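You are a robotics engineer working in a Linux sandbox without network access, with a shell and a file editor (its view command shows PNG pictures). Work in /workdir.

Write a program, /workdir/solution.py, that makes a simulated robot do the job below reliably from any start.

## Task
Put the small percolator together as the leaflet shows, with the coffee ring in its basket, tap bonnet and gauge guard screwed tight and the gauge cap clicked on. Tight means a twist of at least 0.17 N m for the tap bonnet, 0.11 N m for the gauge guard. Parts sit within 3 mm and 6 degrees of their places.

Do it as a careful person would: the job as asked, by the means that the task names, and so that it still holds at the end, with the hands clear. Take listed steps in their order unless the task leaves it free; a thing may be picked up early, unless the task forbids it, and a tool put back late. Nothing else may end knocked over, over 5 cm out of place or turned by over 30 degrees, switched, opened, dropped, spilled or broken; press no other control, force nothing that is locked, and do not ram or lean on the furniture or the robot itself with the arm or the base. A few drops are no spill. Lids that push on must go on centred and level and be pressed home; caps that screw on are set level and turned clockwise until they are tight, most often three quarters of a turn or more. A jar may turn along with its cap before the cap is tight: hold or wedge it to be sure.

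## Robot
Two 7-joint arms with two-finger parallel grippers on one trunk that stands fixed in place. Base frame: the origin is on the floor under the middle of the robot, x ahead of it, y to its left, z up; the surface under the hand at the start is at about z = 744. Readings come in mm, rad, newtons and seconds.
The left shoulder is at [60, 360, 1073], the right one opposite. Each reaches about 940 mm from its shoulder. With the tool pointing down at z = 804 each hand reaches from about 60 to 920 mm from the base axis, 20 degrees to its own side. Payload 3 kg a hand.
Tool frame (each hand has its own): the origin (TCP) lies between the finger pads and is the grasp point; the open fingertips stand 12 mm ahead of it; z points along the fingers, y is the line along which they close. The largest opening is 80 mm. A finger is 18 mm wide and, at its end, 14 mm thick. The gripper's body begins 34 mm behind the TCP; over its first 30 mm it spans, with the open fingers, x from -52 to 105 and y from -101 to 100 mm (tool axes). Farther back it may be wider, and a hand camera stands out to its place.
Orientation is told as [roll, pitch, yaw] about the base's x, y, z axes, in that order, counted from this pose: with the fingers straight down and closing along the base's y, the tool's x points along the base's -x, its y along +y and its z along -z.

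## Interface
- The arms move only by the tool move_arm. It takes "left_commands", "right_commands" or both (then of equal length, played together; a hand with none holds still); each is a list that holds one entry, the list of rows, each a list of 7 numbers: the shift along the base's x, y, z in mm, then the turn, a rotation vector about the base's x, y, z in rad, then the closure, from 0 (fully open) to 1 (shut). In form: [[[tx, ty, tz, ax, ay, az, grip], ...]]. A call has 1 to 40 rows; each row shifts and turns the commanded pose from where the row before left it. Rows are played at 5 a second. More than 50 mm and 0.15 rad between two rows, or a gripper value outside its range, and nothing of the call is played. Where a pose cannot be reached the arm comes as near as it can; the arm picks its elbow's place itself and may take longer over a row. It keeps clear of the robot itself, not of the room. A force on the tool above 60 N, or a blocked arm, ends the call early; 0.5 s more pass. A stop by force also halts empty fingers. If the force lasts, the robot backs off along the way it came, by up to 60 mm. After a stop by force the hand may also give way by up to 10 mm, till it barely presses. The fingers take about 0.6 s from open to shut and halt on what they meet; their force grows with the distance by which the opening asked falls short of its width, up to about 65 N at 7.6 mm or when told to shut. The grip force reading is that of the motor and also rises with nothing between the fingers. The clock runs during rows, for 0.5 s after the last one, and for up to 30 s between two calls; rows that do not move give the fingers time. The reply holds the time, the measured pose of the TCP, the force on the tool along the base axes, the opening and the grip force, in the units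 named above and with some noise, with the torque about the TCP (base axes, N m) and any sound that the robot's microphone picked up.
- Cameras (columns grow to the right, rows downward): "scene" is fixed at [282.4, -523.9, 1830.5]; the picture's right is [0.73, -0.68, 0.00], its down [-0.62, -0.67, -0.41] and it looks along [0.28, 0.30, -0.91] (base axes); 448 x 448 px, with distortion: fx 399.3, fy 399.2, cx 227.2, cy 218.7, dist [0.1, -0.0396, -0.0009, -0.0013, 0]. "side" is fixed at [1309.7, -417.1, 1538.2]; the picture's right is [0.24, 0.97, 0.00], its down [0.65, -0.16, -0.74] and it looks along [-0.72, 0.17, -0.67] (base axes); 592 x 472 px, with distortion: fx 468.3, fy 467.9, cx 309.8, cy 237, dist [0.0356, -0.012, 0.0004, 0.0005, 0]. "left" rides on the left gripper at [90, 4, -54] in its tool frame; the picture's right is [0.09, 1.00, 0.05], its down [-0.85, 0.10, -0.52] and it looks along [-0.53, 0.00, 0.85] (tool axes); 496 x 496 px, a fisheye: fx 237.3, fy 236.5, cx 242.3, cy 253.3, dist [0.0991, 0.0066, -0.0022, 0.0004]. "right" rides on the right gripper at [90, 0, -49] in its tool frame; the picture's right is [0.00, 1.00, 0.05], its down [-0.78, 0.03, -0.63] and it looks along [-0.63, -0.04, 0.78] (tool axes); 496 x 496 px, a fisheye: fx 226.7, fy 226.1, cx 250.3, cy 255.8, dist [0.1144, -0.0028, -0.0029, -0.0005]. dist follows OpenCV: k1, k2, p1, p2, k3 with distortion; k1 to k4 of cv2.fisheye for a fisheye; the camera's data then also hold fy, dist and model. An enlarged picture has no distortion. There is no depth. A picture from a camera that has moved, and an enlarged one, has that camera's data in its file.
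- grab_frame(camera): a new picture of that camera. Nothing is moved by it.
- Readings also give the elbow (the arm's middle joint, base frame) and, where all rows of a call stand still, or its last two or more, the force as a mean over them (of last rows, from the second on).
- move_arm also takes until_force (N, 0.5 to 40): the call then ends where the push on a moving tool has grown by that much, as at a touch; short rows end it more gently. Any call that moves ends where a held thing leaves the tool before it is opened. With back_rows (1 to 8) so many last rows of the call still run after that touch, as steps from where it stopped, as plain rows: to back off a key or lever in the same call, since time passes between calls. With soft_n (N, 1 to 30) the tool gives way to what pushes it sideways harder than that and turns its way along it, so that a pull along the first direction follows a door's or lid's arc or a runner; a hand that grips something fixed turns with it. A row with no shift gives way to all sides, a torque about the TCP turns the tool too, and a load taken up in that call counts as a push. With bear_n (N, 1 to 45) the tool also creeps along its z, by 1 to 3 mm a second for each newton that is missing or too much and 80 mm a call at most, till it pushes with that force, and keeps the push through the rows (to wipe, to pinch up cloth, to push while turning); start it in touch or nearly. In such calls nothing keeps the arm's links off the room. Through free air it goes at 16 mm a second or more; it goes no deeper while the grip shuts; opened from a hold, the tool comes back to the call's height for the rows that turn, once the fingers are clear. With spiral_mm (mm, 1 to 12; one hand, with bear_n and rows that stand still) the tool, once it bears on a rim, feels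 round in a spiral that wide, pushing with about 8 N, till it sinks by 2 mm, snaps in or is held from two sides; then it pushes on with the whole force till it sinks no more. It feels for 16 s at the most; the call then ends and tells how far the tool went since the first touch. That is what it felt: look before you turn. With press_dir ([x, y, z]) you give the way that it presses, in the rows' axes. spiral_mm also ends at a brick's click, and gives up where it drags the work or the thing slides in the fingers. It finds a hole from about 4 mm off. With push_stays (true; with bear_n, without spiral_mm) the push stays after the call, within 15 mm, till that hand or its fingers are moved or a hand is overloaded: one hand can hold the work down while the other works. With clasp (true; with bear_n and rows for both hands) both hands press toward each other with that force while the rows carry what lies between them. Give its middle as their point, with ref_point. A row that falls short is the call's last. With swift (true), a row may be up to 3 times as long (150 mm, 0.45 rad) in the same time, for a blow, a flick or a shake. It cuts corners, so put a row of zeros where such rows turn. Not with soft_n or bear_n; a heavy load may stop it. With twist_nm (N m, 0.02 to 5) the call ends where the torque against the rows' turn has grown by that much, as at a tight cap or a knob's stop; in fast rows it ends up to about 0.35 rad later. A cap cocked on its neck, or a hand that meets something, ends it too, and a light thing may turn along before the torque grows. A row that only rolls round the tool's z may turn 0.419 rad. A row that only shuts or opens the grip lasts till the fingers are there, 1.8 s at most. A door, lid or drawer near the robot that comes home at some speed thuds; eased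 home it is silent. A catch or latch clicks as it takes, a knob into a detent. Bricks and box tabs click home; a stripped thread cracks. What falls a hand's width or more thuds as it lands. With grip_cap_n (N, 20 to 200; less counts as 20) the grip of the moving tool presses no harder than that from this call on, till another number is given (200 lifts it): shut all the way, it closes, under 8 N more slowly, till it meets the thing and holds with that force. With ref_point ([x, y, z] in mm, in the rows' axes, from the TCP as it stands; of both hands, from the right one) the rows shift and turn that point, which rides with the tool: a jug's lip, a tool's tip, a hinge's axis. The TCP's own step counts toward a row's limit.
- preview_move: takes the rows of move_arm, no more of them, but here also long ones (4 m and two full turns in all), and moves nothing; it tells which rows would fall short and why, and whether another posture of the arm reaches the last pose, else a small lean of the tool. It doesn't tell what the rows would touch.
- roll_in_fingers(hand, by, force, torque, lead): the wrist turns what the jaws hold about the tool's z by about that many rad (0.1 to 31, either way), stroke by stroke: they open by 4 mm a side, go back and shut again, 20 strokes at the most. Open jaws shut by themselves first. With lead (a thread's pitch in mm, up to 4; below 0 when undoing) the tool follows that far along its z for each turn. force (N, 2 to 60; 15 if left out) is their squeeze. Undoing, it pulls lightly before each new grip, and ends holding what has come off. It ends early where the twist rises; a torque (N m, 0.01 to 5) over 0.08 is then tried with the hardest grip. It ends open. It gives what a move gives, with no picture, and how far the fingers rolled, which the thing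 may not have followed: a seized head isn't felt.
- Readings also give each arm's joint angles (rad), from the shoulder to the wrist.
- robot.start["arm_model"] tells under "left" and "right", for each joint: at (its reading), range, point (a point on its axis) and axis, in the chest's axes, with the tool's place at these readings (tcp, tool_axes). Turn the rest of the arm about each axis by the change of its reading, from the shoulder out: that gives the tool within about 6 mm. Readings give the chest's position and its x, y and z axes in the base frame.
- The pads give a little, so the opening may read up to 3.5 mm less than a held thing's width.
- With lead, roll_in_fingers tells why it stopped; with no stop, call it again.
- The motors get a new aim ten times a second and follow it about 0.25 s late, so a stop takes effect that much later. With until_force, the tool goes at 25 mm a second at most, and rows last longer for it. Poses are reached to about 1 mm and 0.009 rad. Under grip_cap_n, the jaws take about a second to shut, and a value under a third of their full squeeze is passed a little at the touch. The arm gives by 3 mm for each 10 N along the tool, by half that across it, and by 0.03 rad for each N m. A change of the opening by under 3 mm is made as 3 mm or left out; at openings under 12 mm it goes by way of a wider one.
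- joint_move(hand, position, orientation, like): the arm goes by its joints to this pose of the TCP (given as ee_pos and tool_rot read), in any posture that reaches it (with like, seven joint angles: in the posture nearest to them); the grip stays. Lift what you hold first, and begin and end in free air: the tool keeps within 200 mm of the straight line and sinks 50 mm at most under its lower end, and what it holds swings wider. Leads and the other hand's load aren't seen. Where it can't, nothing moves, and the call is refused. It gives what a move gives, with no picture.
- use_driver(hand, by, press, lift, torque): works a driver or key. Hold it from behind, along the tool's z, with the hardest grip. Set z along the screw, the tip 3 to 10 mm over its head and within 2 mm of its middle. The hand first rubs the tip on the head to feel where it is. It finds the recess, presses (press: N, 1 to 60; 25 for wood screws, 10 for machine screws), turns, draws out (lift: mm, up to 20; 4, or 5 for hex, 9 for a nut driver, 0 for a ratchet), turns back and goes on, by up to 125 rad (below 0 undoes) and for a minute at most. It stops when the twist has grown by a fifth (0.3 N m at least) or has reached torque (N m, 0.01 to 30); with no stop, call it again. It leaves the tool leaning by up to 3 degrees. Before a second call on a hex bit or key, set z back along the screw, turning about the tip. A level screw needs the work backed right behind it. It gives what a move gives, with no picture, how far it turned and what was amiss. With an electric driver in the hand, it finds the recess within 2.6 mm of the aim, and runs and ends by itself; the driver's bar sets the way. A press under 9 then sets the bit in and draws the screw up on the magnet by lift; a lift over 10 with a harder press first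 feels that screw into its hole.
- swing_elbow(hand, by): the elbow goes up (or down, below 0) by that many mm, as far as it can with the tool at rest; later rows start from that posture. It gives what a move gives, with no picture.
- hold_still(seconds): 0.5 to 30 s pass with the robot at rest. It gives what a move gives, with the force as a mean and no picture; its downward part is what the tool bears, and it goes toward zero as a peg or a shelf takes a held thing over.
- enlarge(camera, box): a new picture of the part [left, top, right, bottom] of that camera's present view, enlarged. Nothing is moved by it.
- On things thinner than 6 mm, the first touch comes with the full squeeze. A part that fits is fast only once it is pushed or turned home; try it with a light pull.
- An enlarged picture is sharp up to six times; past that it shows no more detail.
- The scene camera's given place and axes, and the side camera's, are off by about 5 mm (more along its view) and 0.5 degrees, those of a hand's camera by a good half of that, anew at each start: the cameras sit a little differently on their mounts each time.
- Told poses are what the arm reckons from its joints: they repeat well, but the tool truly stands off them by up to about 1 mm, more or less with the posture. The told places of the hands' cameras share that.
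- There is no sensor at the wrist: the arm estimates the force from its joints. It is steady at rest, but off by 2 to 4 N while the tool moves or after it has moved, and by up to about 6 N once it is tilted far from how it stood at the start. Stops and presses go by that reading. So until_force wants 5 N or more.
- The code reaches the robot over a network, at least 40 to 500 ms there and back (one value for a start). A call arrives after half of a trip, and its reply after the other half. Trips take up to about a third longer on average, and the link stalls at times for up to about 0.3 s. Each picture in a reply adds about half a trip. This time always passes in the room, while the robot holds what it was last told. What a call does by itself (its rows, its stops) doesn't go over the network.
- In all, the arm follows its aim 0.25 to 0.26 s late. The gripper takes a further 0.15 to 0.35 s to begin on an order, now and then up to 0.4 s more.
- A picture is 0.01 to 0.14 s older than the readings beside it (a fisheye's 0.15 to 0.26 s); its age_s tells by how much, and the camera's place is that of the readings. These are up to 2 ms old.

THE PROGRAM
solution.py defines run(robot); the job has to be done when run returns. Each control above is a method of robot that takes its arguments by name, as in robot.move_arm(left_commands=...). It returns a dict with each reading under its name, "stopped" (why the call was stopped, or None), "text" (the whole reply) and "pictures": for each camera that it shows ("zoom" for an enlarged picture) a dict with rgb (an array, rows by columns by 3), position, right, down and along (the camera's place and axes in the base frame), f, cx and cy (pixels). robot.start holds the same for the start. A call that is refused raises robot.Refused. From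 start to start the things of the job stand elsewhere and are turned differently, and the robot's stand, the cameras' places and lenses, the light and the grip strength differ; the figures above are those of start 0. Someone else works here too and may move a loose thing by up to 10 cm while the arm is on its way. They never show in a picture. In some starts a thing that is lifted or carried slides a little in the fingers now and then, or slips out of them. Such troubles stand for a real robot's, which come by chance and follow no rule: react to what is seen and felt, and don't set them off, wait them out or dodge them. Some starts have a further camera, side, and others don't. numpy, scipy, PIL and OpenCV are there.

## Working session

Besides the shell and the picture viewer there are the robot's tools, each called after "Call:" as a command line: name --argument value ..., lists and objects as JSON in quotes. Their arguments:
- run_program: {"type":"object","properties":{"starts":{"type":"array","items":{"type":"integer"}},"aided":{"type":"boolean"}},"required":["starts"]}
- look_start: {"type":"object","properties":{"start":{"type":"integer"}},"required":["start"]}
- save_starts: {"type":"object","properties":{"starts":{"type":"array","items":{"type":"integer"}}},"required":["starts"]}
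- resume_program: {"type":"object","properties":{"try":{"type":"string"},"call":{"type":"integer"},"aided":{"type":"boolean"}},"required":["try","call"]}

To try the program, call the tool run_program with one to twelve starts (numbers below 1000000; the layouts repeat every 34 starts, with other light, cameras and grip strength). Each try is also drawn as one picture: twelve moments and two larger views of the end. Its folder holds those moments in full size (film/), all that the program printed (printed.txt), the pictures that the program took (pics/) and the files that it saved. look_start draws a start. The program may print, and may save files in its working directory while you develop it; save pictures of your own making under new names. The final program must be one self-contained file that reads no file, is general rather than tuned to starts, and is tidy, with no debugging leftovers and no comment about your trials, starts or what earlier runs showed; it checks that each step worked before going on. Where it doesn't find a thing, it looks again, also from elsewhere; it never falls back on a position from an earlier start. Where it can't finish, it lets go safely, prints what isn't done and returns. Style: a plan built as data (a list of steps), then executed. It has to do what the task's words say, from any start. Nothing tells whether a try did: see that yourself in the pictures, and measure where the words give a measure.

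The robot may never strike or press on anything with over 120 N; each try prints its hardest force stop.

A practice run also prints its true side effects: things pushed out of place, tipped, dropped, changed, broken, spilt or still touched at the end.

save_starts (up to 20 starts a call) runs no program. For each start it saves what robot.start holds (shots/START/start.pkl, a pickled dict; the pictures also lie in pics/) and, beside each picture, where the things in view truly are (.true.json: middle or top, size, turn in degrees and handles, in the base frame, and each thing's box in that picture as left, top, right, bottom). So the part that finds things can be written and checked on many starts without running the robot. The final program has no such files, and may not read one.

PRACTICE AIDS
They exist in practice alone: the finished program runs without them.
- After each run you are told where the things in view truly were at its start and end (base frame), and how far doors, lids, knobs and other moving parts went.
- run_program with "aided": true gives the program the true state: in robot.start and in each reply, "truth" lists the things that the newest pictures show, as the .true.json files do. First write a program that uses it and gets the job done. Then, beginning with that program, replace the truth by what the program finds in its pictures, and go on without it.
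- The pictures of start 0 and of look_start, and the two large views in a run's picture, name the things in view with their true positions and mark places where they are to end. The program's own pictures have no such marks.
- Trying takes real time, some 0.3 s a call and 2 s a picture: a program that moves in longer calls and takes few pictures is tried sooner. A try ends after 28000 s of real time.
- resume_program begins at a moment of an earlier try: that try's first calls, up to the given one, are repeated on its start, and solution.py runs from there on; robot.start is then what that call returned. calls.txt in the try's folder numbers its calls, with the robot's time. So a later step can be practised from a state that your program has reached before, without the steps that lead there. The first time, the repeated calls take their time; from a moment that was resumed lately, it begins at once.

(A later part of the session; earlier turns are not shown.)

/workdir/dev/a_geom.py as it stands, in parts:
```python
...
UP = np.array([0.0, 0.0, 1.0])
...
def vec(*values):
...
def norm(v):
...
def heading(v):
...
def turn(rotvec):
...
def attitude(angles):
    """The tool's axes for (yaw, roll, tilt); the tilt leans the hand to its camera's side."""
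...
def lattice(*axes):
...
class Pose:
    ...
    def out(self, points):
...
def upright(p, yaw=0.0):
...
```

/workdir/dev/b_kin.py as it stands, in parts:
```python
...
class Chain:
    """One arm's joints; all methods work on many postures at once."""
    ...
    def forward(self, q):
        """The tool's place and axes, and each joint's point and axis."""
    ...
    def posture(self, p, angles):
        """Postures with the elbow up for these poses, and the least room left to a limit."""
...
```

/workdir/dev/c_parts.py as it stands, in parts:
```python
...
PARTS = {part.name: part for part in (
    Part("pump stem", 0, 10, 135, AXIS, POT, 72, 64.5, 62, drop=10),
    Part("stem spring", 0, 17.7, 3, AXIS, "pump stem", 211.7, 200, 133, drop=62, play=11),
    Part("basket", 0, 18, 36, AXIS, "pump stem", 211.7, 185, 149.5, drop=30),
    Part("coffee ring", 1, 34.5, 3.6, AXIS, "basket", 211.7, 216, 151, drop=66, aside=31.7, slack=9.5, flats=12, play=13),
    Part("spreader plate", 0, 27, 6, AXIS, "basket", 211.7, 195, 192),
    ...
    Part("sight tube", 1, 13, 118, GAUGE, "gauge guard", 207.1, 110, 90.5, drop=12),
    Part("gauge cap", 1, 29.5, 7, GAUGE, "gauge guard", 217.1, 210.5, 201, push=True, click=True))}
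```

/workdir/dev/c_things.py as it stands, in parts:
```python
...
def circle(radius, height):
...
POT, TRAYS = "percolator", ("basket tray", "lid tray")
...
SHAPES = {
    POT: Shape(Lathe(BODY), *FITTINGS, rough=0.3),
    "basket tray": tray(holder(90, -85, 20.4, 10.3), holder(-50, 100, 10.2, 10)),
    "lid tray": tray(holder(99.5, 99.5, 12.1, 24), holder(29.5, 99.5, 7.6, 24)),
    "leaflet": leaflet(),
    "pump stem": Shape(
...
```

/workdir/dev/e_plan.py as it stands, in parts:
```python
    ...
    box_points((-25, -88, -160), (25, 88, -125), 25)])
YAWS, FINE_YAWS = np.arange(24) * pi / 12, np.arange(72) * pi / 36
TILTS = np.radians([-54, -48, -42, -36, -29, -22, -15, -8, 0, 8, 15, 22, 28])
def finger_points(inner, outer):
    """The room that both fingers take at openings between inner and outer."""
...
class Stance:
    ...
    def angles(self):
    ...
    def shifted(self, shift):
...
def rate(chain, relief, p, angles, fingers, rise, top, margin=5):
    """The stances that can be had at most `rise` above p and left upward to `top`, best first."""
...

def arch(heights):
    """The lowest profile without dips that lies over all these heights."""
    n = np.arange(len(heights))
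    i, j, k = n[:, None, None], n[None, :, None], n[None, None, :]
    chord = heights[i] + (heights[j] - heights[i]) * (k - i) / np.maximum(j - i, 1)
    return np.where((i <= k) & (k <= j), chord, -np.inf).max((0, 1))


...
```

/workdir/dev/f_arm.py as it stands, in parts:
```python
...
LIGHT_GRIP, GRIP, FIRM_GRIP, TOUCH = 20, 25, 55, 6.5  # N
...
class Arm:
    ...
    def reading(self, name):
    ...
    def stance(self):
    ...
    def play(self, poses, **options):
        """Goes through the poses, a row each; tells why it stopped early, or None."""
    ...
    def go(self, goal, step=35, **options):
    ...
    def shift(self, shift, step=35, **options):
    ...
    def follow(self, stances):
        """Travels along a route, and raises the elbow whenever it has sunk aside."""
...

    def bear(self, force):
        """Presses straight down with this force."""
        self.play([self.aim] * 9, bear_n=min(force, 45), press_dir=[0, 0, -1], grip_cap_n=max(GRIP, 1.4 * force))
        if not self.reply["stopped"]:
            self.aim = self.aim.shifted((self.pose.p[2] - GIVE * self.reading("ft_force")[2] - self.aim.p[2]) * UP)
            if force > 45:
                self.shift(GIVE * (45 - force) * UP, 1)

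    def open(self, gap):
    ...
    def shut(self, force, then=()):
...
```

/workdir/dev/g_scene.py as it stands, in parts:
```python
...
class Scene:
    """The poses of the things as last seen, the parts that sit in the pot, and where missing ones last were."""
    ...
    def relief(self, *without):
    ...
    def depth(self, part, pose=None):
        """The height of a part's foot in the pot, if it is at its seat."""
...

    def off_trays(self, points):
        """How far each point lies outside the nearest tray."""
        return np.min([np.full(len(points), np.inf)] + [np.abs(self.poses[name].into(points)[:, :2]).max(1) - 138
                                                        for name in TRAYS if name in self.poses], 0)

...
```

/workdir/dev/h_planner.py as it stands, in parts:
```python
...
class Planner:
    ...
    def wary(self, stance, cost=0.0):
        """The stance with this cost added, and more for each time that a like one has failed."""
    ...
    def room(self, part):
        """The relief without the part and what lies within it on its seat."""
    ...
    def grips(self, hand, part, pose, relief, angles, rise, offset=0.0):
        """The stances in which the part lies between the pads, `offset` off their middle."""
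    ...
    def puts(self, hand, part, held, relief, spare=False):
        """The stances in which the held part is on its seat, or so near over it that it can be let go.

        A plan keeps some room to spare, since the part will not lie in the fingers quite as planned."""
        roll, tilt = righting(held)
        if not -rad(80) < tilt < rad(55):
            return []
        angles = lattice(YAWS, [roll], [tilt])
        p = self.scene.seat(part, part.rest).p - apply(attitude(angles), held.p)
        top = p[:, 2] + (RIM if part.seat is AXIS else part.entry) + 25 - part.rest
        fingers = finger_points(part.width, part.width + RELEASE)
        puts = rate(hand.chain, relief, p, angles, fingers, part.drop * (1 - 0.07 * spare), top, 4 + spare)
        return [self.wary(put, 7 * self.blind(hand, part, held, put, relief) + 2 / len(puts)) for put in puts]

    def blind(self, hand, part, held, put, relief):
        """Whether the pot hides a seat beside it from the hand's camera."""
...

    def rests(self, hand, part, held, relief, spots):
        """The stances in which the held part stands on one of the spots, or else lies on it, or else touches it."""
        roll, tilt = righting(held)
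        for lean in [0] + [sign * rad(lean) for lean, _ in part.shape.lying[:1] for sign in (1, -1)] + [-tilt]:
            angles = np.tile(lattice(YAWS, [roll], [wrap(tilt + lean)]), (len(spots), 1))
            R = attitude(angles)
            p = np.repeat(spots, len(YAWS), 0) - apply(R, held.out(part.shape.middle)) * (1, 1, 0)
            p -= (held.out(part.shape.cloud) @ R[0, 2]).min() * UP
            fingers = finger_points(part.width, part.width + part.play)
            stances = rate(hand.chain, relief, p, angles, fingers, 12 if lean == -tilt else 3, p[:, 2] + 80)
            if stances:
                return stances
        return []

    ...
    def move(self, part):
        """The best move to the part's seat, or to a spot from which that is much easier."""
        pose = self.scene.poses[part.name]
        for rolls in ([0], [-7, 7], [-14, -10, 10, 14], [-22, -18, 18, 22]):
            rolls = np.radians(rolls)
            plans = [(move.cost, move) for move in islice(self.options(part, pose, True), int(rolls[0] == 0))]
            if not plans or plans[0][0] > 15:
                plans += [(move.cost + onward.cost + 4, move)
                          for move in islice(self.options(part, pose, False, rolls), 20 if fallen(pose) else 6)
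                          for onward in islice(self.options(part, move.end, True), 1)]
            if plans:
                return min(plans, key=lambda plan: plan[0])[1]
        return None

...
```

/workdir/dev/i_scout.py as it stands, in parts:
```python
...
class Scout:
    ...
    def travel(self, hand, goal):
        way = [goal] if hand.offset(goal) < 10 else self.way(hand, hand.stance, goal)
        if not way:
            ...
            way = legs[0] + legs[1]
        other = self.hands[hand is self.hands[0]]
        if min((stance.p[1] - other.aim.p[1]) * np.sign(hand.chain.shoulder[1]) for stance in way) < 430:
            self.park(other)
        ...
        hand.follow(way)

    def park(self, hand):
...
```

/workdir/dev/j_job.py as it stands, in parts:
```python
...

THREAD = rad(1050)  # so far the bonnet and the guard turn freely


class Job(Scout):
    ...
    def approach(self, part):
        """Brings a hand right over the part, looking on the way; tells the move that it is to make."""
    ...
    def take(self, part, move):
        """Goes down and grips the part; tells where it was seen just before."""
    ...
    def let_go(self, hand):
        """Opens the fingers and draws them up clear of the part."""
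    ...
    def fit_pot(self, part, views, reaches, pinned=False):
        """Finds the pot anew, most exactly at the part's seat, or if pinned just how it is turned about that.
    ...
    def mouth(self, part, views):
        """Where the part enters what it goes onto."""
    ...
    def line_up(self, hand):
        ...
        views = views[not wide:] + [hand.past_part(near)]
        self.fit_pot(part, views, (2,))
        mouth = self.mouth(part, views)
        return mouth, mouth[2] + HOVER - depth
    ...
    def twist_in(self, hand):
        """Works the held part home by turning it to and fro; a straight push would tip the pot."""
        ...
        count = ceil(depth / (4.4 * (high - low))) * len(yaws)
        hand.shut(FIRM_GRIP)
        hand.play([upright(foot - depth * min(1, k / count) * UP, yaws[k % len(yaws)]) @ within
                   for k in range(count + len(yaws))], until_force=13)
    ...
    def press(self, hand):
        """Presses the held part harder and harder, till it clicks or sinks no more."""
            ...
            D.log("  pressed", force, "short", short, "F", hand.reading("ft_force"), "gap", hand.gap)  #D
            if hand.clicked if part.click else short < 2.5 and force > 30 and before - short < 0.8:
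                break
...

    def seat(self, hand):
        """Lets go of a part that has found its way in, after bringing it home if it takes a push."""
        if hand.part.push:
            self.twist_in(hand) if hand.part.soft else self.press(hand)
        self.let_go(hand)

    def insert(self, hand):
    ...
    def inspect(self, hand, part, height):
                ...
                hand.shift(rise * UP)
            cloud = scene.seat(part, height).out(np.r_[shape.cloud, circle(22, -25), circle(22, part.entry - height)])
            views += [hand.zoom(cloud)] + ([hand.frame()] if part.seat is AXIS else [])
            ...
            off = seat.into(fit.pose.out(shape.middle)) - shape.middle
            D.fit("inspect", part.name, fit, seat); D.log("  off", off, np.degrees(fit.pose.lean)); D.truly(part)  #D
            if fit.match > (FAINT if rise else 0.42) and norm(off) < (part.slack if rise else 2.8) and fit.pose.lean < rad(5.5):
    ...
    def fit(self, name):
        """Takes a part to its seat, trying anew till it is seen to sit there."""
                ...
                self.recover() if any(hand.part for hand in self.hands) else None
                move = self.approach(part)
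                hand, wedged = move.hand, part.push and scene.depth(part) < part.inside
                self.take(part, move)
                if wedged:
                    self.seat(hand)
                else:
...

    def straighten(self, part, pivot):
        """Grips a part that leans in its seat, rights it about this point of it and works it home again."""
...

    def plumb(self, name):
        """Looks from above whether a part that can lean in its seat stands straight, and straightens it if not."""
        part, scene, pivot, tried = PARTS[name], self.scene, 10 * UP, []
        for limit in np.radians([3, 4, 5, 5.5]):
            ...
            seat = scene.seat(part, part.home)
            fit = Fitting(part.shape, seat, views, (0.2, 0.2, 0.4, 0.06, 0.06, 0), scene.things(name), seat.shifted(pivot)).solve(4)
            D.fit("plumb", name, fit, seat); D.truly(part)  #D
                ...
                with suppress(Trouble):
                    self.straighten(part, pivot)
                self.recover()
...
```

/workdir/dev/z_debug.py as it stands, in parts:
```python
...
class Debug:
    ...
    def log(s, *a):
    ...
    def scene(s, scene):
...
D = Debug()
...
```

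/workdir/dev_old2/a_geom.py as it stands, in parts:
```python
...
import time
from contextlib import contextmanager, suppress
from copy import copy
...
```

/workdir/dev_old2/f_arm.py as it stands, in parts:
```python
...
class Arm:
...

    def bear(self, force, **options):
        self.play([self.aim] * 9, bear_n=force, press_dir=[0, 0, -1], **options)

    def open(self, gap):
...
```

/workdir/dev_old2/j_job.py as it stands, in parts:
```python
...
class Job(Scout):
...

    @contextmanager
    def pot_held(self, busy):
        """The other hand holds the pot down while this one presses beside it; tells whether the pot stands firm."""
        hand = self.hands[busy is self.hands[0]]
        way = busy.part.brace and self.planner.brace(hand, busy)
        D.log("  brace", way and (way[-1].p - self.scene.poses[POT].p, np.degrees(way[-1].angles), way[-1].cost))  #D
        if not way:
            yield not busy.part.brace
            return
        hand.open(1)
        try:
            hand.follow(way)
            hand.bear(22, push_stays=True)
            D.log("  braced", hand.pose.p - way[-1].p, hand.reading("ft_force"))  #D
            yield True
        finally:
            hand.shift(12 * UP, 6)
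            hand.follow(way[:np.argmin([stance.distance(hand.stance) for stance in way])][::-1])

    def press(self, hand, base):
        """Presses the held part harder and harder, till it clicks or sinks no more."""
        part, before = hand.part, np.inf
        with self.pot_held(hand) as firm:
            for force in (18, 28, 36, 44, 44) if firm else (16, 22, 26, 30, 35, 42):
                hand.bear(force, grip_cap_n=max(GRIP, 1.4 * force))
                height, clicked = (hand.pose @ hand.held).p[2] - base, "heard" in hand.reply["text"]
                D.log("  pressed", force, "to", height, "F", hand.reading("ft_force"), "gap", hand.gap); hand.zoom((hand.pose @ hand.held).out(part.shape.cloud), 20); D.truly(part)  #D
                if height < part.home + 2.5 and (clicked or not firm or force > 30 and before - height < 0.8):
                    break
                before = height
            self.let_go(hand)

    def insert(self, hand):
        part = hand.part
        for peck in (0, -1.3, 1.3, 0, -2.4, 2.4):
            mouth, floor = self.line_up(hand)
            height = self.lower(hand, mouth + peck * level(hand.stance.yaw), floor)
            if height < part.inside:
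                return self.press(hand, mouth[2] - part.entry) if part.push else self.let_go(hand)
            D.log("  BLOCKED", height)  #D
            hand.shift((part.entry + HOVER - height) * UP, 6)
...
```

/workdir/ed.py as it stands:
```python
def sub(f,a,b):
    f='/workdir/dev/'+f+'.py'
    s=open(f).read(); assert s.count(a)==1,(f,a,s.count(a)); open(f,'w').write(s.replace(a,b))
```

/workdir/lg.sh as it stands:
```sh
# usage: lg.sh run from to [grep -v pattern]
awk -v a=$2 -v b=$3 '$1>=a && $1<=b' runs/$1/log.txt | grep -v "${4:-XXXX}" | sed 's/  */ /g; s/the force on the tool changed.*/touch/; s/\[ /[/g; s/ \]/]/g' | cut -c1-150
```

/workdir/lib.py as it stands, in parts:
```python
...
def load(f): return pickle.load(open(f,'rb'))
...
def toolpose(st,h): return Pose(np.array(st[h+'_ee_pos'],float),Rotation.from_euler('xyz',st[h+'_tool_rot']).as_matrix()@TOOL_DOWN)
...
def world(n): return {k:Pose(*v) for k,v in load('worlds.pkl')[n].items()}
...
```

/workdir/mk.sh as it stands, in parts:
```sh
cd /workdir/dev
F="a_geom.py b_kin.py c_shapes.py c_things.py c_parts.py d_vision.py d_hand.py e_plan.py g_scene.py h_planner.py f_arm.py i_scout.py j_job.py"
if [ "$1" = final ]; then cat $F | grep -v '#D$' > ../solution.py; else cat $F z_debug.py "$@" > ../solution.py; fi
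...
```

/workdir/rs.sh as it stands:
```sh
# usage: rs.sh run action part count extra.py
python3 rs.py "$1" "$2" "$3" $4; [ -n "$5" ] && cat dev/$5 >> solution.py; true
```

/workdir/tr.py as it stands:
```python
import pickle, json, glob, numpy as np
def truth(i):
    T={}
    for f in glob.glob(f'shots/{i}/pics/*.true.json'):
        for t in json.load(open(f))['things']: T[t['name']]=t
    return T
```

```bash
cd /workdir && export OMP_NUM_THREADS=1 OPENBLAS_NUM_THREADS=1; cp -r dev dev_old6; python3 - <<'EOF'
from ed import sub
sub('b_kin','''    def underside(self, q):
        """The low points of balls that fill the wrist, the forearm and the elbow."""
        _, _, points, axes = self.forward(q)''','''    def balls(self, q):
        """The middles and radii of balls that fill the wrist, the forearm and the elbow."""
        _, _, points, axes = self.forward(q)''')
sub('b_kin','''        balls = [(points[:, 3], 70)] +''','''        return [(points[:, 3], 70)] +''')
sub('b_kin','''(380, 0, 62))]
''','''(380, 0, 62))]

    def underside(self, q):
''')
sub('b_kin','for centre, radius in balls], 1)','for centre, radius in self.balls(q)], 1)')
EOF
cat > t36.py <<'EOF'
from lib import *
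from types import SimpleNamespace as NS
HB=[((0,y,z),r) for y,z,r in ((70,-70,48),(-70,-70,48),(0,-65,54),(60,-142,38),(-60,-142,38),(0,-140,50),(0,-200,55),(0,-5,28))]+[((75,0,-68),42)]
def bulk(chain,stances):
    p,a=np.array([s.p for s in stances]),np.array([s.angles for s in stances]); R=attitude(a)
    balls=chain.balls(chain.posture(p,a)[0])+[(p+R@vec(*c),r) for c,r in HB]
    return np.stack([c for c,_ in balls],1),vec(*[r for _,r in balls])
def apart(a,b):
    return (norm(a[0][:,:,None]-b[0][:,None])-a[1][:,None]-b[1]).min((1,2))
for n in map(int,sys.argv[1:]):
    S=load(f'shots/{n}/start.pkl'); W=world(n); z=W[POT].p[2]
    sc=Scene(z); sc.poses=W
    H=[NS(chain=Chain(S,h),aim=toolpose(S,h),side=h,offset=lambda s:99,bracket=Pose(vec(90,0,-50)),part=None) for h in('left','right')]
    P=Planner(H,sc); t0=time.time(); o=[]
    for s in list(PARTS.values())[:7]:
        W[s.name]=sc.seat(s,s.home); sc.seated.append(s.name)
    sc.seated.pop()
    for h,g in (H,H[::-1]):
        takes=P.grips(h,s,W[s.name],P.room(s),lattice(YAWS,[0],TILTS),3)[:6]
        ang=lattice(YAWS,[0],np.radians([-40,-20,0,20,35])); R=attitude(ang)
        p=W[POT].out(264*UP)+(12*np.cos(ang[:,2:])+9*abs(np.sin(ang[:,2:]))+3)*UP-9*R[...,2]*(1,1,0)
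        holds=rate(g.chain,sc.relief(),p,ang,finger_points(0,0),1,p[:,2]+30)
        if not takes or not holds: o.append(f'{h.side[0]}: {len(takes)}/{len(holds)}'); continue
        B=bulk(g.chain,holds); best=[]
        for t in takes:
            d=apart(B,bulk(h.chain,[t.shifted(20*UP)])); i=d.argmax(); best.append((d[i],t,holds[i]))
        d,t,k=max(best,key=lambda b:b[0])
        o.append(f'{h.side[0]}: first {best[0][0]:.0f} best {d:.0f} {np.degrees(t.angles[::2]).round()} {np.degrees(k.angles[::2]).round()}')
    print(n,W[POT].p[:2].round(),round(np.degrees(heading(-W[POT].R[:,0]))),*o,flush=True)
EOF
python3 t36.py $(seq 0 33) | sed 's/  */ /g'
```

```text
0 [ 697. -292.] -36 l: first 112 best 113 [-30. 28.] [-30. -40.] r: first -37 best -35 [-0. 28.] [-225. -40.]
1 [ 698. -114.] 36 l: first 76 best 95 [-0. 28.] [150. 35.] r: first 110 best 110 [30. 28.] [ 75. -40.]
2 [764. 111.] 9 l: first 31 best 55 [-30. 28.] [-90. -40.] r: first 109 best 109 [30. 28.] [ 60. -40.]
3 [ 670. -298.] -50 l: first 113 best 113 [-45. 28.] [-45. -40.] r: first -38 best -28 [-15. 22.] [-30. 35.]
4 [ 746. -119.] 58 l: first 79 best 79 [-165. -54.] [210. 0.] r: first 64 best 76 [30. 22.] [ 90. -40.]
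5 [ 617. -121.] -45 l: first 113 best 113 [-45. 28.] [-45. -40.] r: first 27 best 46 [150. -54.] [ 30. -20.]
6 [ 562. -116.] -25 l: first 112 best 112 [-30. 28.] [150. 35.] r: first 76 best 89 [150. -54.] [ 15. -40.]
7 [ 745. -344.] 29 l: 0/92 r: 6/0
8 [627. -77.] 44 l: first 77 best 84 [-135. -54.] [ 0. -20.] r: first 111 best 112 [30. 28.] [ 45. -40.]
9 [ 719. -349.] 17 l: 0/94 r: 6/0
10 [ 731. -182.] -9 l: first 111 best 111 [-15. 28.] [-45. -40.] r: first 36 best 55 [30. 28.] [ 90. -40.]
11 [ 671. -267.] -34 l: first 112 best 113 [-30. 28.] [-30. -40.] r: first -18 best 11 [ 0. 22.] [-75. 35.]
12 [ 724. -105.] 45 l: first 68 best 77 [-150. -54.] [225. 0.] r: first 110 best 110 [30. 28.] [ 75. -40.]
13 [ 664. -121.] -23 l: first 111 best 113 [-30. 28.] [-30. -40.] r: first 56 best 76 [15. 28.] [ 60. -40.]
14 [633. 26.] 54 l: first 42 best 51 [-135. -54.] [165. 20.] r: first 110 best 112 [45. 28.] [ 45. -40.]
15 [788. 29.] 14 l: first 50 best 51 [-15. 28.] [90. 35.] r: first 103 best 103 [30. 28.] [ 75. -40.]
16 [609. -84.] -6 l: first 109 best 112 [-0. 28.] [165. 35.] r: first 90 best 104 [ 0. 22.] [-150. 35.]
17 [ 741. -181.] -5 l: first 110 best 110 [-15. 28.] [135. 35.] r: first 46 best 46 [15. 28.] [-75. 35.]
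18 [ 638. -109.] -53 l: first 111 best 113 [-60. 28.] [-60. -40.] r: first 15 best 38 [120. -54.] [-135. 35.]
19 [ 705. -192.] -21 l: first 112 best 112 [-30. 28.] [-45. -40.] r: first 30 best 45 [15. 28.] [-60. 20.]
20 [ 674. -201.] -51 l: first 113 best 113 [-45. 28.] [-45. -40.] r: first -15 best 14 [120. -54.] [ 75. -40.]
21 [ 688. -136.] -39 l: first 113 best 113 [-45. 28.] [-45. -40.] r: first 2 best 22 [ 0. 22.] [ 75. -40.]
22 [ 815. -136.] -17 l: first 85 best 89 [-45. 28.] [-90. -40.] r: first -10 best -4 [15. 28.] [-225. -40.]
23 [ 671. -309.] -13 l: first 112 best 112 [-15. 28.] [-30. -40.] r: first 32 best 32 [15. 28.] [-240. -40.]
24 [750. 51.] -13 l: first 102 best 102 [-30. 28.] [-75. -40.] r: first 85 best 89 [15. 28.] [ 60. -40.]
25 [ 770. -268.] 53 l: 0/81 r: 6/0
26 [ 689. -259.] -41 l: first 113 best 113 [-45. 28.] [-45. -40.] r: first -29 best -17 [-15. 22.] [-75. 35.]
27 [ 765. -321.] -57 l: first 112 best 113 [-60. 28.] [-60. -40.] r: 6/0
28 [654. -98.] -37 l: first 113 best 113 [-30. 28.] [-30. -40.] r: first 50 best 61 [ 0. 22.] [-135. 35.]
29 [ 664. -366.] -21 l: first 112 best 113 [-15. 28.] [-30. -40.] r: 6/0
30 [ 738. -284.] -9 l: first 110 best 111 [-15. 28.] [135. 35.] r: 6/0
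31 [ 664. -320.] -20 l: first 112 best 113 [-15. 28.] [-15. -40.] r: first 6 best 24 [15. 28.] [-240. -40.]
32 [563. -69.] 5 l: first 101 best 101 [-0. 22.] [150. 35.] r: first 105 best 109 [30. 28.] [ 30. -40.]
33 [ 729. -140.] 3 l: first 109 best 109 [-15. 28.] [-45. -40.] r: first 67 best 70 [30. 28.] [ 90. -40.]
```

```bash
cd /workdir && sh lg.sh 042_start66 276 292 "refine\|suspect\|examine\|tray\|travel" | cut -c9-130; echo; sh lg.sh 042_start50 262 367 "refine\|suspect\|examine\|tray\|travel\| pot p\|plan\| at \|inspect\| off\|shut" | cut -c9-100 | uniq; head -20 dev/a_geom.py
```

```text
 > move_arm stopped in row 13 (left hand): touch
 lowered to 92.17 floor 71.5 off [0.24 -0.41] F [0.4 0.2 0.9]
 held seat cup m 0.60 s 0.86 d [0.1 -0. 0.] lean 0.4 err [0.4 0.2 0.3] #156
 TRUE [0.97 0.6 93.] tilt 1 yaw -164.0 pot [562.46 -65.51 749.] -87.0
 twisted [431.01 -73.01 854.34] to 72.21 F [-0.3 0. 4.5] gap 4.2
 TRUE [0.97 0.6 76.] tilt 0 yaw -163.0 pot [561.46 -65.51 749.] -87.0
 pot percolator m 0.67 s 0.54 d [-0.5 -0.2 -0.1] lean 0.0 err [-0.3 -0.3 1.1] #157
 inspect seat cup m 0.67 s 0.41 d [-0.1 -0.4 1.5] lean 0.2 err [0.5 -0. 0.6] #158
 off [0.08 0.39 1.51] 0.21
 TRUE [0.97 0.6 76.] tilt 0 yaw -163.0 pot [561.46 -65.51 749.] -87.0
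 STEP plumb seat cup
 pot percolator m 0.71 s 0.28 d [-0.4 0. 0.6] lean 0.0 err [-0.6 -0.3 1.7] #159
 plumb seat cup m 0.77 s 0.58 d [0.1 -0.3 0.1] lean 1.2 err [0.4 0.2 -0.2] #160
 TRUE [0.97 0.6 76.] tilt 0 yaw -163.0 pot [561.46 -65.51 749.] -87.0
 STEP fit tap spring
 plan left direct [-105. 0. 22.] [-30. -0. 22.] 29.49

 twisted [479.44 -66.26 850.69] to 73.96 F [2.4 -0.8 7.2] gap 4.2
 TRUE [-2.59 -0.59 82.] tilt 18 yaw 172.0 pot [604.34 -79.98 739.] -96.0
 TRUE [-1.49 -1.48 82.] tilt 9 yaw 173.0 pot [609.34 -80.98 743.] -96.0
 NOT SEATED
 > move_arm stopped in row 38 (left hand): touch
 twisted [480.52 -66.95 857.03] to 79.6 F [-1.4 1.2 0.4] gap 3.8
 TRUE [-1.6 -0.49 80.] tilt 14 yaw 170.0 pot [609.34 -80.98 743.] -96.0
 TRUE [-0.6 -0.38 81.] tilt 9 yaw 172.0 pot [609.34 -80.98 743.] -96.0
 NOT SEATED
 twisted [483.13 -68.13 852.05] to 75.02 F [3.9 -2.3 8.3] gap 3.6
 TRUE [-2.7 0.4 76.] tilt 21 yaw 174.0 pot [609.34 -80.98 743.] -96.0
 TRUE [-0.6 -0.38 77.] tilt 9 yaw 174.0 pot [609.34 -80.98 743.] -96.0
 NOT SEATED
 twisted [481.9 -68.06 851.65] to 74.56 F [0.7 -1.9 10.2] gap 3.4
 TRUE [-1.6 -0.49 75.] tilt 15 yaw 177.0 pot [609.34 -80.98 743.] -96.0
 TRUE [-0.6 -0.38 76.] tilt 9 yaw 174.0 pot [609.34 -80.98 743.] -96.0
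 STEP plumb seat cup
 plumb seat cup m 0.86 s 0.63 d [1.5 -0.6 0.] lean 9.7 err [0.1 0.2 -0.3] #159
 TRUE [-0.6 -0.38 76.] tilt 9 yaw 174.0 pot [609.34 -80.98 743.] -96.0
 > move_arm stopped in row 29 (right hand): touch
 twisted [477.08 -66.47 849.31] to 72.66 F [-3.5 0.6 0.8] gap 3.8
 TRUE [-0.71 0.61 75.] tilt 5 yaw 180.0 pot [609.34 -80.98 743.] -96.0
 plumb seat cup m 0.83 s 0.61 d [0.6 0.4 0.2] lean 4.5 err [-1.9 -0.1 0.9] #163
 TRUE [-0.6 -0.38 75.] tilt 4 yaw 178.0 pot [609.34 -80.98 743.] -96.0
 twisted [479.94 -67.57 850.54] to 73.85 F [-2.3 0.2 7.4] gap 3.8
 TRUE [-0.6 -0.38 75.] tilt 3 yaw 172.0 pot [609.34 -80.98 743.] -96.0
 plumb seat cup m 0.84 s 0.63 d [0.6 0. 0.1] lean 3.4 err [-1.5 -0.7 0.7] #167
 TRUE [-0.6 -0.38 75.] tilt 2 yaw 172.0 pot [609.34 -80.98 743.] -96.0
 STEP fit tap spring
"""Puts the small percolator together as its leaflet shows.

Lengths are in mm and angles in rad. A part's frame has its origin in the middle of its
foot and its z along its axis; the pot's x points at the tap.
"""
import re
import time
from contextlib import suppress
from copy import copy
from dataclasses import dataclass, field, replace
from functools import cached_property, lru_cache
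from itertools import islice
from math import atan2, ceil, cos, pi, radians as rad, sin

import cv2
import numpy as np
from scipy.spatial import cKDTree
from scipy.spatial.transform import Rotation
```

```bash
cd /workdir && export OMP_NUM_THREADS=1 OPENBLAS_NUM_THREADS=1; python3 - <<'EOF'
from ed import sub
sub('a_geom','from contextlib import suppress','from contextlib import contextmanager, suppress')
sub('e_plan','''YAWS, FINE_YAWS =''','''HAND_BALLS = [(0, 0, -5, 28), (75, 0, -68, 42), (0, 0, -65, 54), (0, 70, -70, 48), (0, -70, -70, 48),
              (0, 0, -140, 50), (0, 60, -142, 38), (0, -60, -142, 38), (0, 0, -200, 55)]
YAWS, FINE_YAWS =''')
sub('e_plan','''def arch(heights):''','''def bulk(chain, stances):
    """The middles and radii of balls that fill an arm and its hand in each of these stances."""
    p, angles = np.array([stance.p for stance in stances]), np.array([stance.angles for stance in stances])
    balls = chain.balls(chain.posture(p, angles)[0]) + [(p + attitude(angles) @ ball[:3], ball[3]) for ball in HAND_BALLS]
    return np.stack([middle for middle, _ in balls], 1), vec(*(radius for _, radius in balls))


def apart(many, one):
    """The room between one arm in each of many stances and the other arm in one."""
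    return (norm(many[0][:, :, None] - one[0]) - many[1][:, None] - one[1]).min((1, 2))


def arch(heights):''')
sub('h_planner','''    def rests(self''','''    def holds(self, hand, stances):
        """For each of these stances, those in which the other hand stands over the lid's knob, well clear of it."""
        chain, angles = self.hands[hand is self.hands[0]].chain, lattice(YAWS, [0], np.radians([-20, 0, 20, 35]))
        p = np.tile(self.scene.poses["lid"].out((SHAPES["lid"].height + 24) * UP), (len(angles), 1))
        holds = [self.wary(hold) for hold in rate(chain, self.scene.relief(), p, angles, finger_points(0, 0), 1, p[:, 2] + 60)]
        if not holds:
            return [[] for _ in stances]
        others = bulk(chain, holds)
        return [sorted((replace(hold, cost=hold.cost - room / 12)
                        for hold, room in zip(holds, apart(others, bulk(hand.chain, [stance]))) if room > 55),
                       key=lambda hold: hold.cost) for stance in stances]

    def rests(self''')
sub('h_planner','''        return [self.wary(put, 7 * self.blind(hand, part, held, put, relief) + 2 / len(puts)) for put in puts]''',
'''        alone = [not holds for holds in self.holds(hand, puts)] if part.soft and puts else [False] * len(puts)
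        extra = 30 if part.name in self.scene.poses and self.scene.depth(part) < part.inside else 5
        return [self.wary(put, 7 * self.blind(hand, part, held, put, relief) + extra * lone + 2 / len(puts))
                for put, lone in zip(puts, alone)]''')
sub('h_planner','''will not lie in the fingers quite as planned."""''','''will not lie in the fingers quite as planned.
        A rubber part goes in best, and if it sticks only, while the other hand holds the pot."""''')
sub('h_planner','''            if not plans or plans[0][0] > 15:''','''            if not plans or plans[0][0] > 15 and not self.scene.wedged(part):''')
sub('h_planner','''30 if part.name in self.scene.poses and self.scene.depth(part) < part.inside else 5''','''30 if self.scene.wedged(part) else 5''')
sub('g_scene','''    def off_trays(self''','''    def wedged(self, part):
        return part.push and part.name in self.poses and self.depth(part) < part.inside

    def off_trays(self''')
sub('f_arm','''    def bear(self, force):
        """Presses straight down with this force."""
        self.play([self.aim] * 9, bear_n=min(force, 45), press_dir=[0, 0, -1], grip_cap_n=max(GRIP, 1.4 * force))''',
'''    def bear(self, force, **options):
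        """Presses straight down with this force."""
        self.play([self.aim] * 9, bear_n=min(force, 45), press_dir=[0, 0, -1], grip_cap_n=max(GRIP, 2.4 * force), **options)''')
sub('j_job','''short < 2.5 and force > 30 and before - short < 0.8''','''short < 2.5 and before - short < 0.8''')
sub('j_job','''    def seat(self, hand):
        """Lets go of a part that has found its way in, after bringing it home if it takes a push."""
        if hand.part.push:
            self.twist_in(hand) if hand.part.soft else self.press(hand)
        self.let_go(hand)
''','''    @contextmanager
    def pot_held(self, hand):
        """Has the other hand hold the pot down by the lid's knob meanwhile; tells whether it can."""
        other, way = self.hands[hand is self.hands[0]], None
        for hold in self.planner.holds(hand, [hand.stance])[0][:6]:
            self.park(other)
            way = self.way(other, other.stance, hold)
            if way and apart(bulk(other.chain, way), bulk(hand.chain, [hand.stance])).min() > 40:
                break
        else:
            yield False
            return
        try:
            other.open(0)
            D.log("  HOLD", other.side, np.degrees(hold.angles), apart(bulk(other.chain, way), bulk(hand.chain, [hand.stance])).min())  #D
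            other.follow(way)
            other.shift(-18 * UP, 1.3, until_force=TOUCH)
            other.bear(25, push_stays=True)
            D.log("  holds", other.pose.p - hold.p, other.reading("ft_force"))  #D
            yield True
        finally:
            D.log("  held", D.last[other.side + "_ft_force"], D.last[other.side + "_ee_pos"] - hold.p)  #D
            other.shift(45 * UP, 8)
            self.park(other)

    def seat(self, hand, seen=None):
        """Lets go of a part that has found its way in, after bringing it home if it takes a push.

        A rubber part that was seen to lean is righted first."""
        part, pose = hand.part, hand.pose @ hand.held
        if part.soft:
            with self.pot_held(hand) as held:
                hand.shut(FIRM_GRIP)
                if seen:
                    hand.go(Pose(seen.out(PIVOT), turn(np.cross(pose.axis, UP))) @ hand.aim.shifted(-pose.out(PIVOT)), 0.7)
                self.press(hand) if held else self.twist_in(hand)
        elif part.push:
            self.press(hand)
        self.let_go(hand)
''')
sub('j_job','''        hand.shut(FIRM_GRIP)
        hand.play([upright(foot''','''        hand.play([upright(foot''')
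sub('j_job','''        other, way = self.hands[hand is self.hands[0]], None
''','''        other = self.hands[hand is self.hands[0]]
''')
sub('j_job','''                hand, wedged = move.hand, part.push and scene.depth(part) < part.inside
                self.take(part, move)
                if wedged:
                    self.seat(hand)''','''                hand, wedged = move.hand, scene.wedged(part)
                seen = self.take(part, move)
                if wedged:
                    self.seat(hand, seen)''')
s=open('dev/j_job.py').read()
a=s.index('    def straighten(self'); b=s.index('    def plumb(self')
open('dev/j_job.py','w').write(s[:a]+s[b:])
sub('j_job','''part, scene, pivot, tried = PARTS[name], self.scene, 10 * UP, []''','''part, scene, tried = PARTS[name], self.scene, []''')
sub('j_job','seat.shifted(pivot)','seat.shifted(PIVOT)')
sub('j_job','''                    self.straighten(part, pivot)''','''                    move = self.approach(part)
                    self.seat(move.hand, self.take(part, move))''')
sub('j_job','''turn freely
''','''turn freely
PIVOT = 10 * UP     # about this point of it the seat cup can lean in the tap
''')
# inspection
sub('j_job','''            self.fit_pot(part, views, (2,))
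            seat = scene.seat(part, height)''','''            self.mouth(part, views) if part.onto == "gauge guard" else self.fit_pot(part, views, (2,))
            seat = scene.seat(part, height)''')
sub('j_job','circle(22, -25), circle(22, part.entry - height)','circle(22, -40), circle(22, part.entry - height)')
sub('j_job','''            D.fit("inspect", part.name''','''            off[2] = max(off[2], off[2] / 3)  # a part cannot sink below its seat
            D.fit("inspect", part.name''')
sub('c_parts','217.1, 210.5, 201,','217.1, 210.5, 199.5,')
EOF
sh rs.sh 042_start97 fit "seat cup" 2; time ONLY=cup UPTO="seat cup" python3 t7.py 29 0 7 2 4 14
```

```text
2222 ../solution.py
call 235
29 cup l22/6.7 2s
0 cup l22/5.4 2s
7 cup l0/0.7 RELAY r22/9.2 8s
2 cup l28/5.6 1s
4 cup l0/0.0 RELAY r22/5.5 9s
14 cup r22/5.9 2s
real	0m23.324s
user	0m22.425s
sys	0m0.607s
```

Call:
resume_program --try "042_start97" --call 235 --aided true

```text
start 97: the program ran to its end; ended at 529 s after 50 calls; force stops 0; side effects: none; picture: runs/044_start97/film.png
truly, at the start (base frame, mm): pump stem middle [800.0, -126.0, 823.0], turned 124.0 degrees; stem spring middle [715.0, -186.0, 756.0], turned 3.0 degrees; coffee basket middle [785.0, -4.0, 772.0], turned 70.0 degrees; coffee filter ring middle [473.0, -596.0, 757.0], turned -122.0 degrees; spreader plate middle [633.0, -85.0, 756.0], turned -111.0 degrees; percolator lid middle [599.0, -680.0, 771.0], turned 119.0 degrees; tap seat cup middle [671.0, 48.0, 767.0], turned -138.0 degrees; tap spring middle [602.0, 0.0, 755.0], turned 131.0 degrees; sight tube middle [560.0, -561.0, 811.0], turned -34.0 degrees; tap bonnet middle [628.0, 59.0, 764.0], turned -54.0 degrees; gauge guard middle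 [670.0, -553.0, 810.0], turned -95.0 degrees; gauge cap middle [420.0, -764.0, 760.0], turned 63.0 degrees; basket tray middle [703.0, -59.0, 750.0], turned -100.0 degrees; small percolator middle [637.0, -356.0, 856.0], turned -111.0 degrees
truly, at the end (base frame, mm): percolator lid middle [664.0, -365.0, 984.0], turned 120.0 degrees; tap seat cup middle [542.0, -321.0, 837.0], turned -125.0 degrees; tap spring middle [603.0, 0.0, 755.0], turned 131.0 degrees; sight tube middle [560.0, -561.0, 811.0], turned -34.0 degrees; tap bonnet middle [628.0, 59.0, 764.0], turned -54.0 degrees; gauge guard middle [670.0, -553.0, 810.0], turned -95.0 degrees; gauge cap middle [420.0, -764.0, 760.0], turned 63.0 degrees; lid tray middle [544.0, -661.0, 756.0], turned -92.0 degrees
```

```bash
cd /workdir && sh lg.sh 044_start97 235 400 "refine\|suspect\|examine\|tray\|travel\| pot p\| at \|inspect" | cut -c1-120
```

```text
 235 0 STEP fit seat cup
 235 0 plan left direct [-30. 0. 22.] [-15. 0. 22.] 10.77
 243 428 plan left direct [-30. 0. 22.] [-15. 0. 22.] 7.09
 246 438 shut gap 4.4 miss [-0.29 0.15 0.]
 247 438 held seat cup m 0.51 s 0.64 d [0.4 -0.6 0.1] lean 1.0 err [-0. -0.4 -0.7] #4
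 250 444 held seat cup m 0.66 s 1.00 d [-0.7 0. 0.1] lean 0.6 err [-1.1 -0.2 -0.5] #5
 254 448 held seat cup m 0.58 s 1.00 d [-0.4 0. 0.1] lean 0.4 err [-1.3 -0.5 -0.4] #7
 255 453 > move_arm stopped in row 15 (left hand): touch
 255 453 lowered to 93.26 floor 71.5 off [-0.19 0.16] F [0.2 -1.8 0.5]
 256 453 held seat cup m 0.63 s 0.93 d [-0.1 0.2 0.1] lean 0.4 err [-1.9 0. 0.2] #9
 256 453 TRUE [-0.25 -0.5 93.] tilt 1 yaw -123.0 pot [663.61 -366.21 744.] -111.0
 257 456 HOLD right [150. 0. 0.] 62.25
 260 468 > move_arm stopped in row 13 (right hand): touch
 261 470 holds [0.65 -0.17 -12.94] [-1.8 1.3 25.3]
 263 475 pressed 18 short 16.54 F [-2.5 3.4 17.3] gap 3.6
 264 477 pressed 28 short 13.44 F [-4.4 6.7 28.2] gap 3.6
 265 480 pressed 36 short 9.75 F [-6.2 7. 34.] gap 3.6
 266 483 pressed 44 short -0.65 F [-8.2 10.3 44.1] gap 3.6
 268 487 pressed 51 short -0.74 F [-9.7 13.4 49.9] gap 3.6
 269 488 held [-2.5, 1.2, 25.3] [0.25 0.23 -12.74]
 274 502 off [-0.28 0.79 -0.16] 0.27
 274 502 TRUE [-0.36 0.88 74.] tilt 2 yaw -125.0 pot [664.78 -365.75 744.] -110.0
 276 504 off [-0.56 0.55 -0.13] 0.67
 276 504 TRUE [-0.02 -0.06 74.] tilt 2 yaw -125.0 pot [664.78 -365.75 744.] -110.0
 276 504 STEP plumb seat cup
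 282 520 plumb seat cup m 0.82 s 1.00 d [-0.2 -0.4 0.1] lean 1.6 err [-0.3 1.3 0.1] #15
 282 520 TRUE [-0.02 -0.06 74.] tilt 2 yaw -125.0 pot [664.78 -365.75 744.] -110.0
 285 529 END
```

View /workdir/runs/044_start97/film.png

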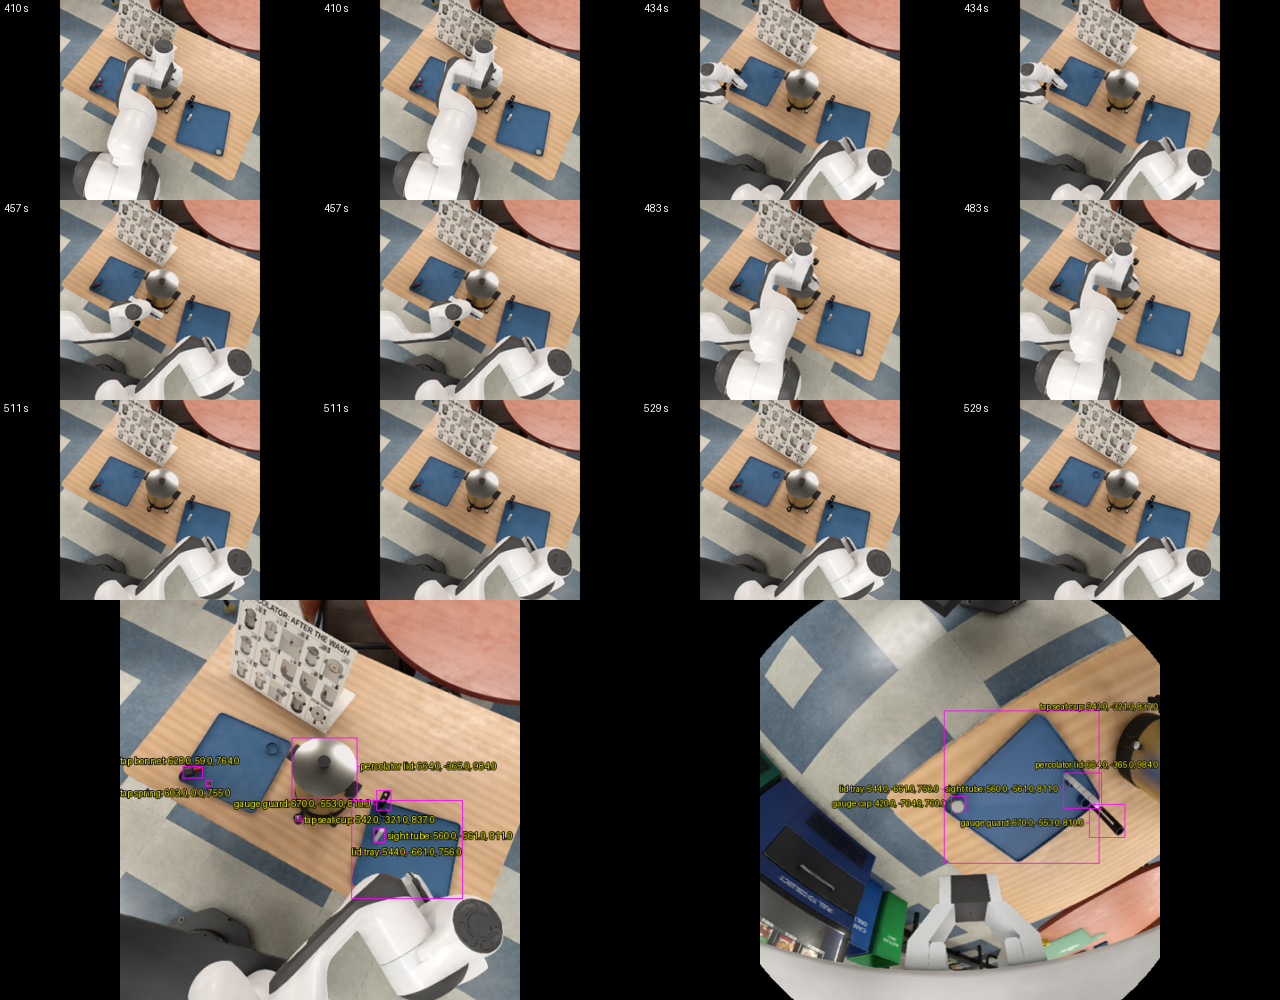

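```bash
cd /workdir && cat > solution.py <<'EOF'
def run(robot):
    def show(tag):
        r = robot.grab_frame(camera="right")
        print(tag, [(t["centre"], t["tilt"]) for t in r["truth"] if t["name"] in ("coffee basket", "pump stem", "small percolator")])
    def mv(rows, **k):
        r = robot.move_arm(right_commands=[rows], **k)
        print("  ", r["right_ee_pos"], r["right_ft_force"], r["right_finger_gap"], r["stopped"] and "stop")
    show("opened")
    mv([[0,0,10,0,0,0,1-26/80]]*3); show("up")
    mv([[0,0,-3,0,0,0,1-26/80]]*10, until_force=6.5); show("down")
    mv([[0,0,0,0,0,0,1-34/80]]); show("34")
    mv([[0,0,10,0,0,0,1-34/80]]*3); show("up")
EOF
```

```text
(no output)
```

Call:
resume_program --try "042_start75" --call 123 --aided true

```text
start 75: the program ran to its end; ended at 204 s after 9 calls; force stops 0; side effects: pc basket is still touched; picture: runs/045_start75/film.png
truly, at the start (base frame, mm): pump stem middle [748.0, -145.0, 823.0], turned -103.0 degrees; stem spring middle [835.0, -59.0, 752.0], turned -8.0 degrees; coffee basket middle [764.0, -1.0, 772.0], turned -95.0 degrees; coffee filter ring middle [591.0, -499.0, 757.0], turned -47.0 degrees; spreader plate middle [615.0, -89.0, 756.0], turned 150.0 degrees; percolator lid middle [611.0, -676.0, 771.0], turned -126.0 degrees; tap seat cup middle [804.0, 108.0, 763.0], turned -15.0 degrees; tap spring middle [557.0, 80.0, 751.0], turned 144.0 degrees; sight tube middle [671.0, -530.0, 811.0], turned -161.0 degrees; tap bonnet middle [666.0, 31.0, 764.0], turned -13.0 degrees; gauge guard middle [744.0, -579.0, 810.0], turned -23.0 degrees; gauge cap middle [478.0, -603.0, 760.0], turned 69.0 degrees; small percolator middle [720.0, -358.0, 856.0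], turned -61.0 degrees; lid tray middle [606.0, -609.0, 756.0], turned -123.0 degrees; basket tray middle [683.0, -40.0, 750.0], turned -105.0 degrees
truly, at the end (base frame, mm): pump stem middle [746.0, -349.0, 881.0], turned -104.0 degrees; stem spring middle [746.0, -348.0, 885.0], turned -8.0 degrees; coffee basket middle [746.0, -353.0, 947.0], turned -95.0 degrees; coffee filter ring middle [591.0, -499.0, 757.0], turned -47.0 degrees; spreader plate middle [615.0, -89.0, 756.0], turned 150.0 degrees; percolator lid middle [611.0, -676.0, 771.0], turned -126.0 degrees; tap seat cup middle [804.0, 108.0, 763.0], turned -15.0 degrees; tap spring middle [557.0, 80.0, 751.0], turned 144.0 degrees; sight tube middle [671.0, -530.0, 811.0], turned -161.0 degrees; tap bonnet middle [666.0, 31.0, 764.0], turned -13.0 degrees; gauge guard middle [744.0, -579.0, 810.0], turned -23.0 degrees; gauge cap middle [478.0, -603.0, 760.0], turned 69.0 degrees; small percolator middle [720.0, -358.0, 856.0], turned -61.0 degrees; percolator leaflet middle [1017.0, -178.0, 876.0], turned -103.0 degrees; lid tray middle [606.0, -609.0, 756.0], turned -123.0 degrees; basket tray middle [683.0, -40.0, 750.0], turned -105.0 degrees
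opened [([745.0, -348.0, 881.0], 2), ([746.0, -349.0, 918.0], 3), ([720.0, -358.0, 856.0], 0)]
   [745.3, -345.2, 971.8] [-0.3, -0.5, -0.6] 26.2 None
up [([745.0, -347.0, 881.0], 1), ([745.0, -349.0, 948.0], 3), ([720.0, -358.0, 856.0], 0)]
   [745.3, -344.4, 942.0] [-1.3, 0.3, -0.1] 26.2 None
down [([746.0, -347.0, 881.0], 2), ([746.0, -348.0, 918.0], 3), ([720.0, -358.0, 856.0], 0)]
   [745.3, -344.4, 942.0] [-1.1, 0.4, -0.4] 34.3 None
34 [([746.0, -350.0, 882.0], 3), ([747.0, -352.0, 918.0], 4), ([720.0, -358.0, 856.0], 0)]
   [744.8, -344.7, 971.5] [-1.3, 0.1, -1.2] 34.3 None
up [([746.0, -349.0, 881.0], 3), ([746.0, -352.0, 947.0], 3), ([720.0, -358.0, 856.0], 0)]
```

```bash
cd /workdir && cat > solution.py <<'EOF'
def run(robot):
    def show(tag):
        r = robot.grab_frame(camera="right")
        T = {t["name"]: t for t in r["truth"]}
        print(tag, [(T[n]["centre"], T[n]["tilt"]) for n in ("coffee basket", "small percolator") if n in T])
        return T["coffee basket"]["centre"][2] < 922
    def mv(rows, **k):
        r = robot.move_arm(right_commands=[rows], **k)
        return r["right_ft_force"]
    g = 1-26/80
    def test(tag, g=g):
        mv([[0,0,5,0,0,0,g]]*2)
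        if show(tag): return True
        mv([[0,0,-5,0,0,0,g]]*2)
    robot.enlarge(camera="right", box=[200,290,300,390])
    mv([[0,0,0,0,0,0,1]], grip_cap_n=20); mv([[0,0,0,0,0,0,g]])
    if test("A"): return
    print(mv([[0,0,-1.5,0,0,0,g]]*4))
    mv([[0,0,3,0,0,0,g]]*2)
    if test("B"): return
    print(mv([[0,0,0,0,0,0,1-56/80]]))
    if test("E", 1-56/80): return
EOF
```

```text
(no output)
```

Call:
resume_program --try "042_start75" --call 123 --aided true

```text
start 75: the program ran to its end; ended at 210 s after 14 calls; force stops 0; side effects: none; picture: runs/046_start75/film.png
truly, at the start (base frame, mm): pump stem middle [748.0, -145.0, 823.0], turned -103.0 degrees; stem spring middle [835.0, -59.0, 752.0], turned -8.0 degrees; coffee basket middle [764.0, -1.0, 772.0], turned -95.0 degrees; coffee filter ring middle [591.0, -499.0, 757.0], turned -47.0 degrees; spreader plate middle [615.0, -89.0, 756.0], turned 150.0 degrees; percolator lid middle [611.0, -676.0, 771.0], turned -126.0 degrees; tap seat cup middle [804.0, 108.0, 763.0], turned -15.0 degrees; tap spring middle [557.0, 80.0, 751.0], turned 144.0 degrees; sight tube middle [671.0, -530.0, 811.0], turned -161.0 degrees; tap bonnet middle [666.0, 31.0, 764.0], turned -13.0 degrees; gauge guard middle [744.0, -579.0, 810.0], turned -23.0 degrees; gauge cap middle [478.0, -603.0, 760.0], turned 69.0 degrees; small percolator middle [720.0, -358.0, 856.0], turned -61.0 degrees; lid tray middle [606.0, -609.0, 756.0], turned -123.0 degrees; basket tray middle [683.0, -40.0, 750.0], turned -105.0 degrees
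truly, at the end (base frame, mm): pump stem middle [744.0, -344.0, 881.0], turned -104.0 degrees; coffee basket middle [744.0, -344.0, 917.0], turned -95.0 degrees; coffee filter ring middle [591.0, -499.0, 757.0], turned -47.0 degrees; spreader plate middle [615.0, -89.0, 756.0], turned 150.0 degrees; percolator lid middle [611.0, -676.0, 771.0], turned -126.0 degrees; tap seat cup middle [804.0, 108.0, 763.0], turned -15.0 degrees; tap spring middle [557.0, 80.0, 751.0], turned 144.0 degrees; sight tube middle [671.0, -530.0, 811.0], turned -161.0 degrees; tap bonnet middle [666.0, 31.0, 764.0], turned -13.0 degrees; gauge guard middle [744.0, -579.0, 810.0], turned -23.0 degrees; gauge cap middle [478.0, -603.0, 760.0], turned 69.0 degrees; small percolator middle [720.0, -358.0, 856.0], turned -61.0 degrees; percolator leaflet middle [1017.0, -178.0, 876.0], turned -103.0 degrees; lid tray middle [606.0, -609.0, 756.0], turned -123.0 degrees; basket tray middle [683.0, -40.0, 750.0], turned -105.0 degrees
A [([746.0, -349.0, 927.0], 3), ([720.0, -358.0, 856.0], 0)]
[-2.7, -0.2, 10.8]
B [([745.0, -349.0, 927.0], 2), ([720.0, -358.0, 856.0], 0)]
[-2.0, -0.3, 0.3]
E [([744.0, -344.0, 917.0], 0), ([720.0, -358.0, 856.0], 0)]
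```

```bash
cd /workdir && ls runs/046_start75/pics; cp runs/046_start75/pics/*zoom.png v/z.png
```

```text
148_zoom.json
148_zoom.png
152_right.json
152_right.png
158_right.json
158_right.png
162_right.json
162_right.png
```

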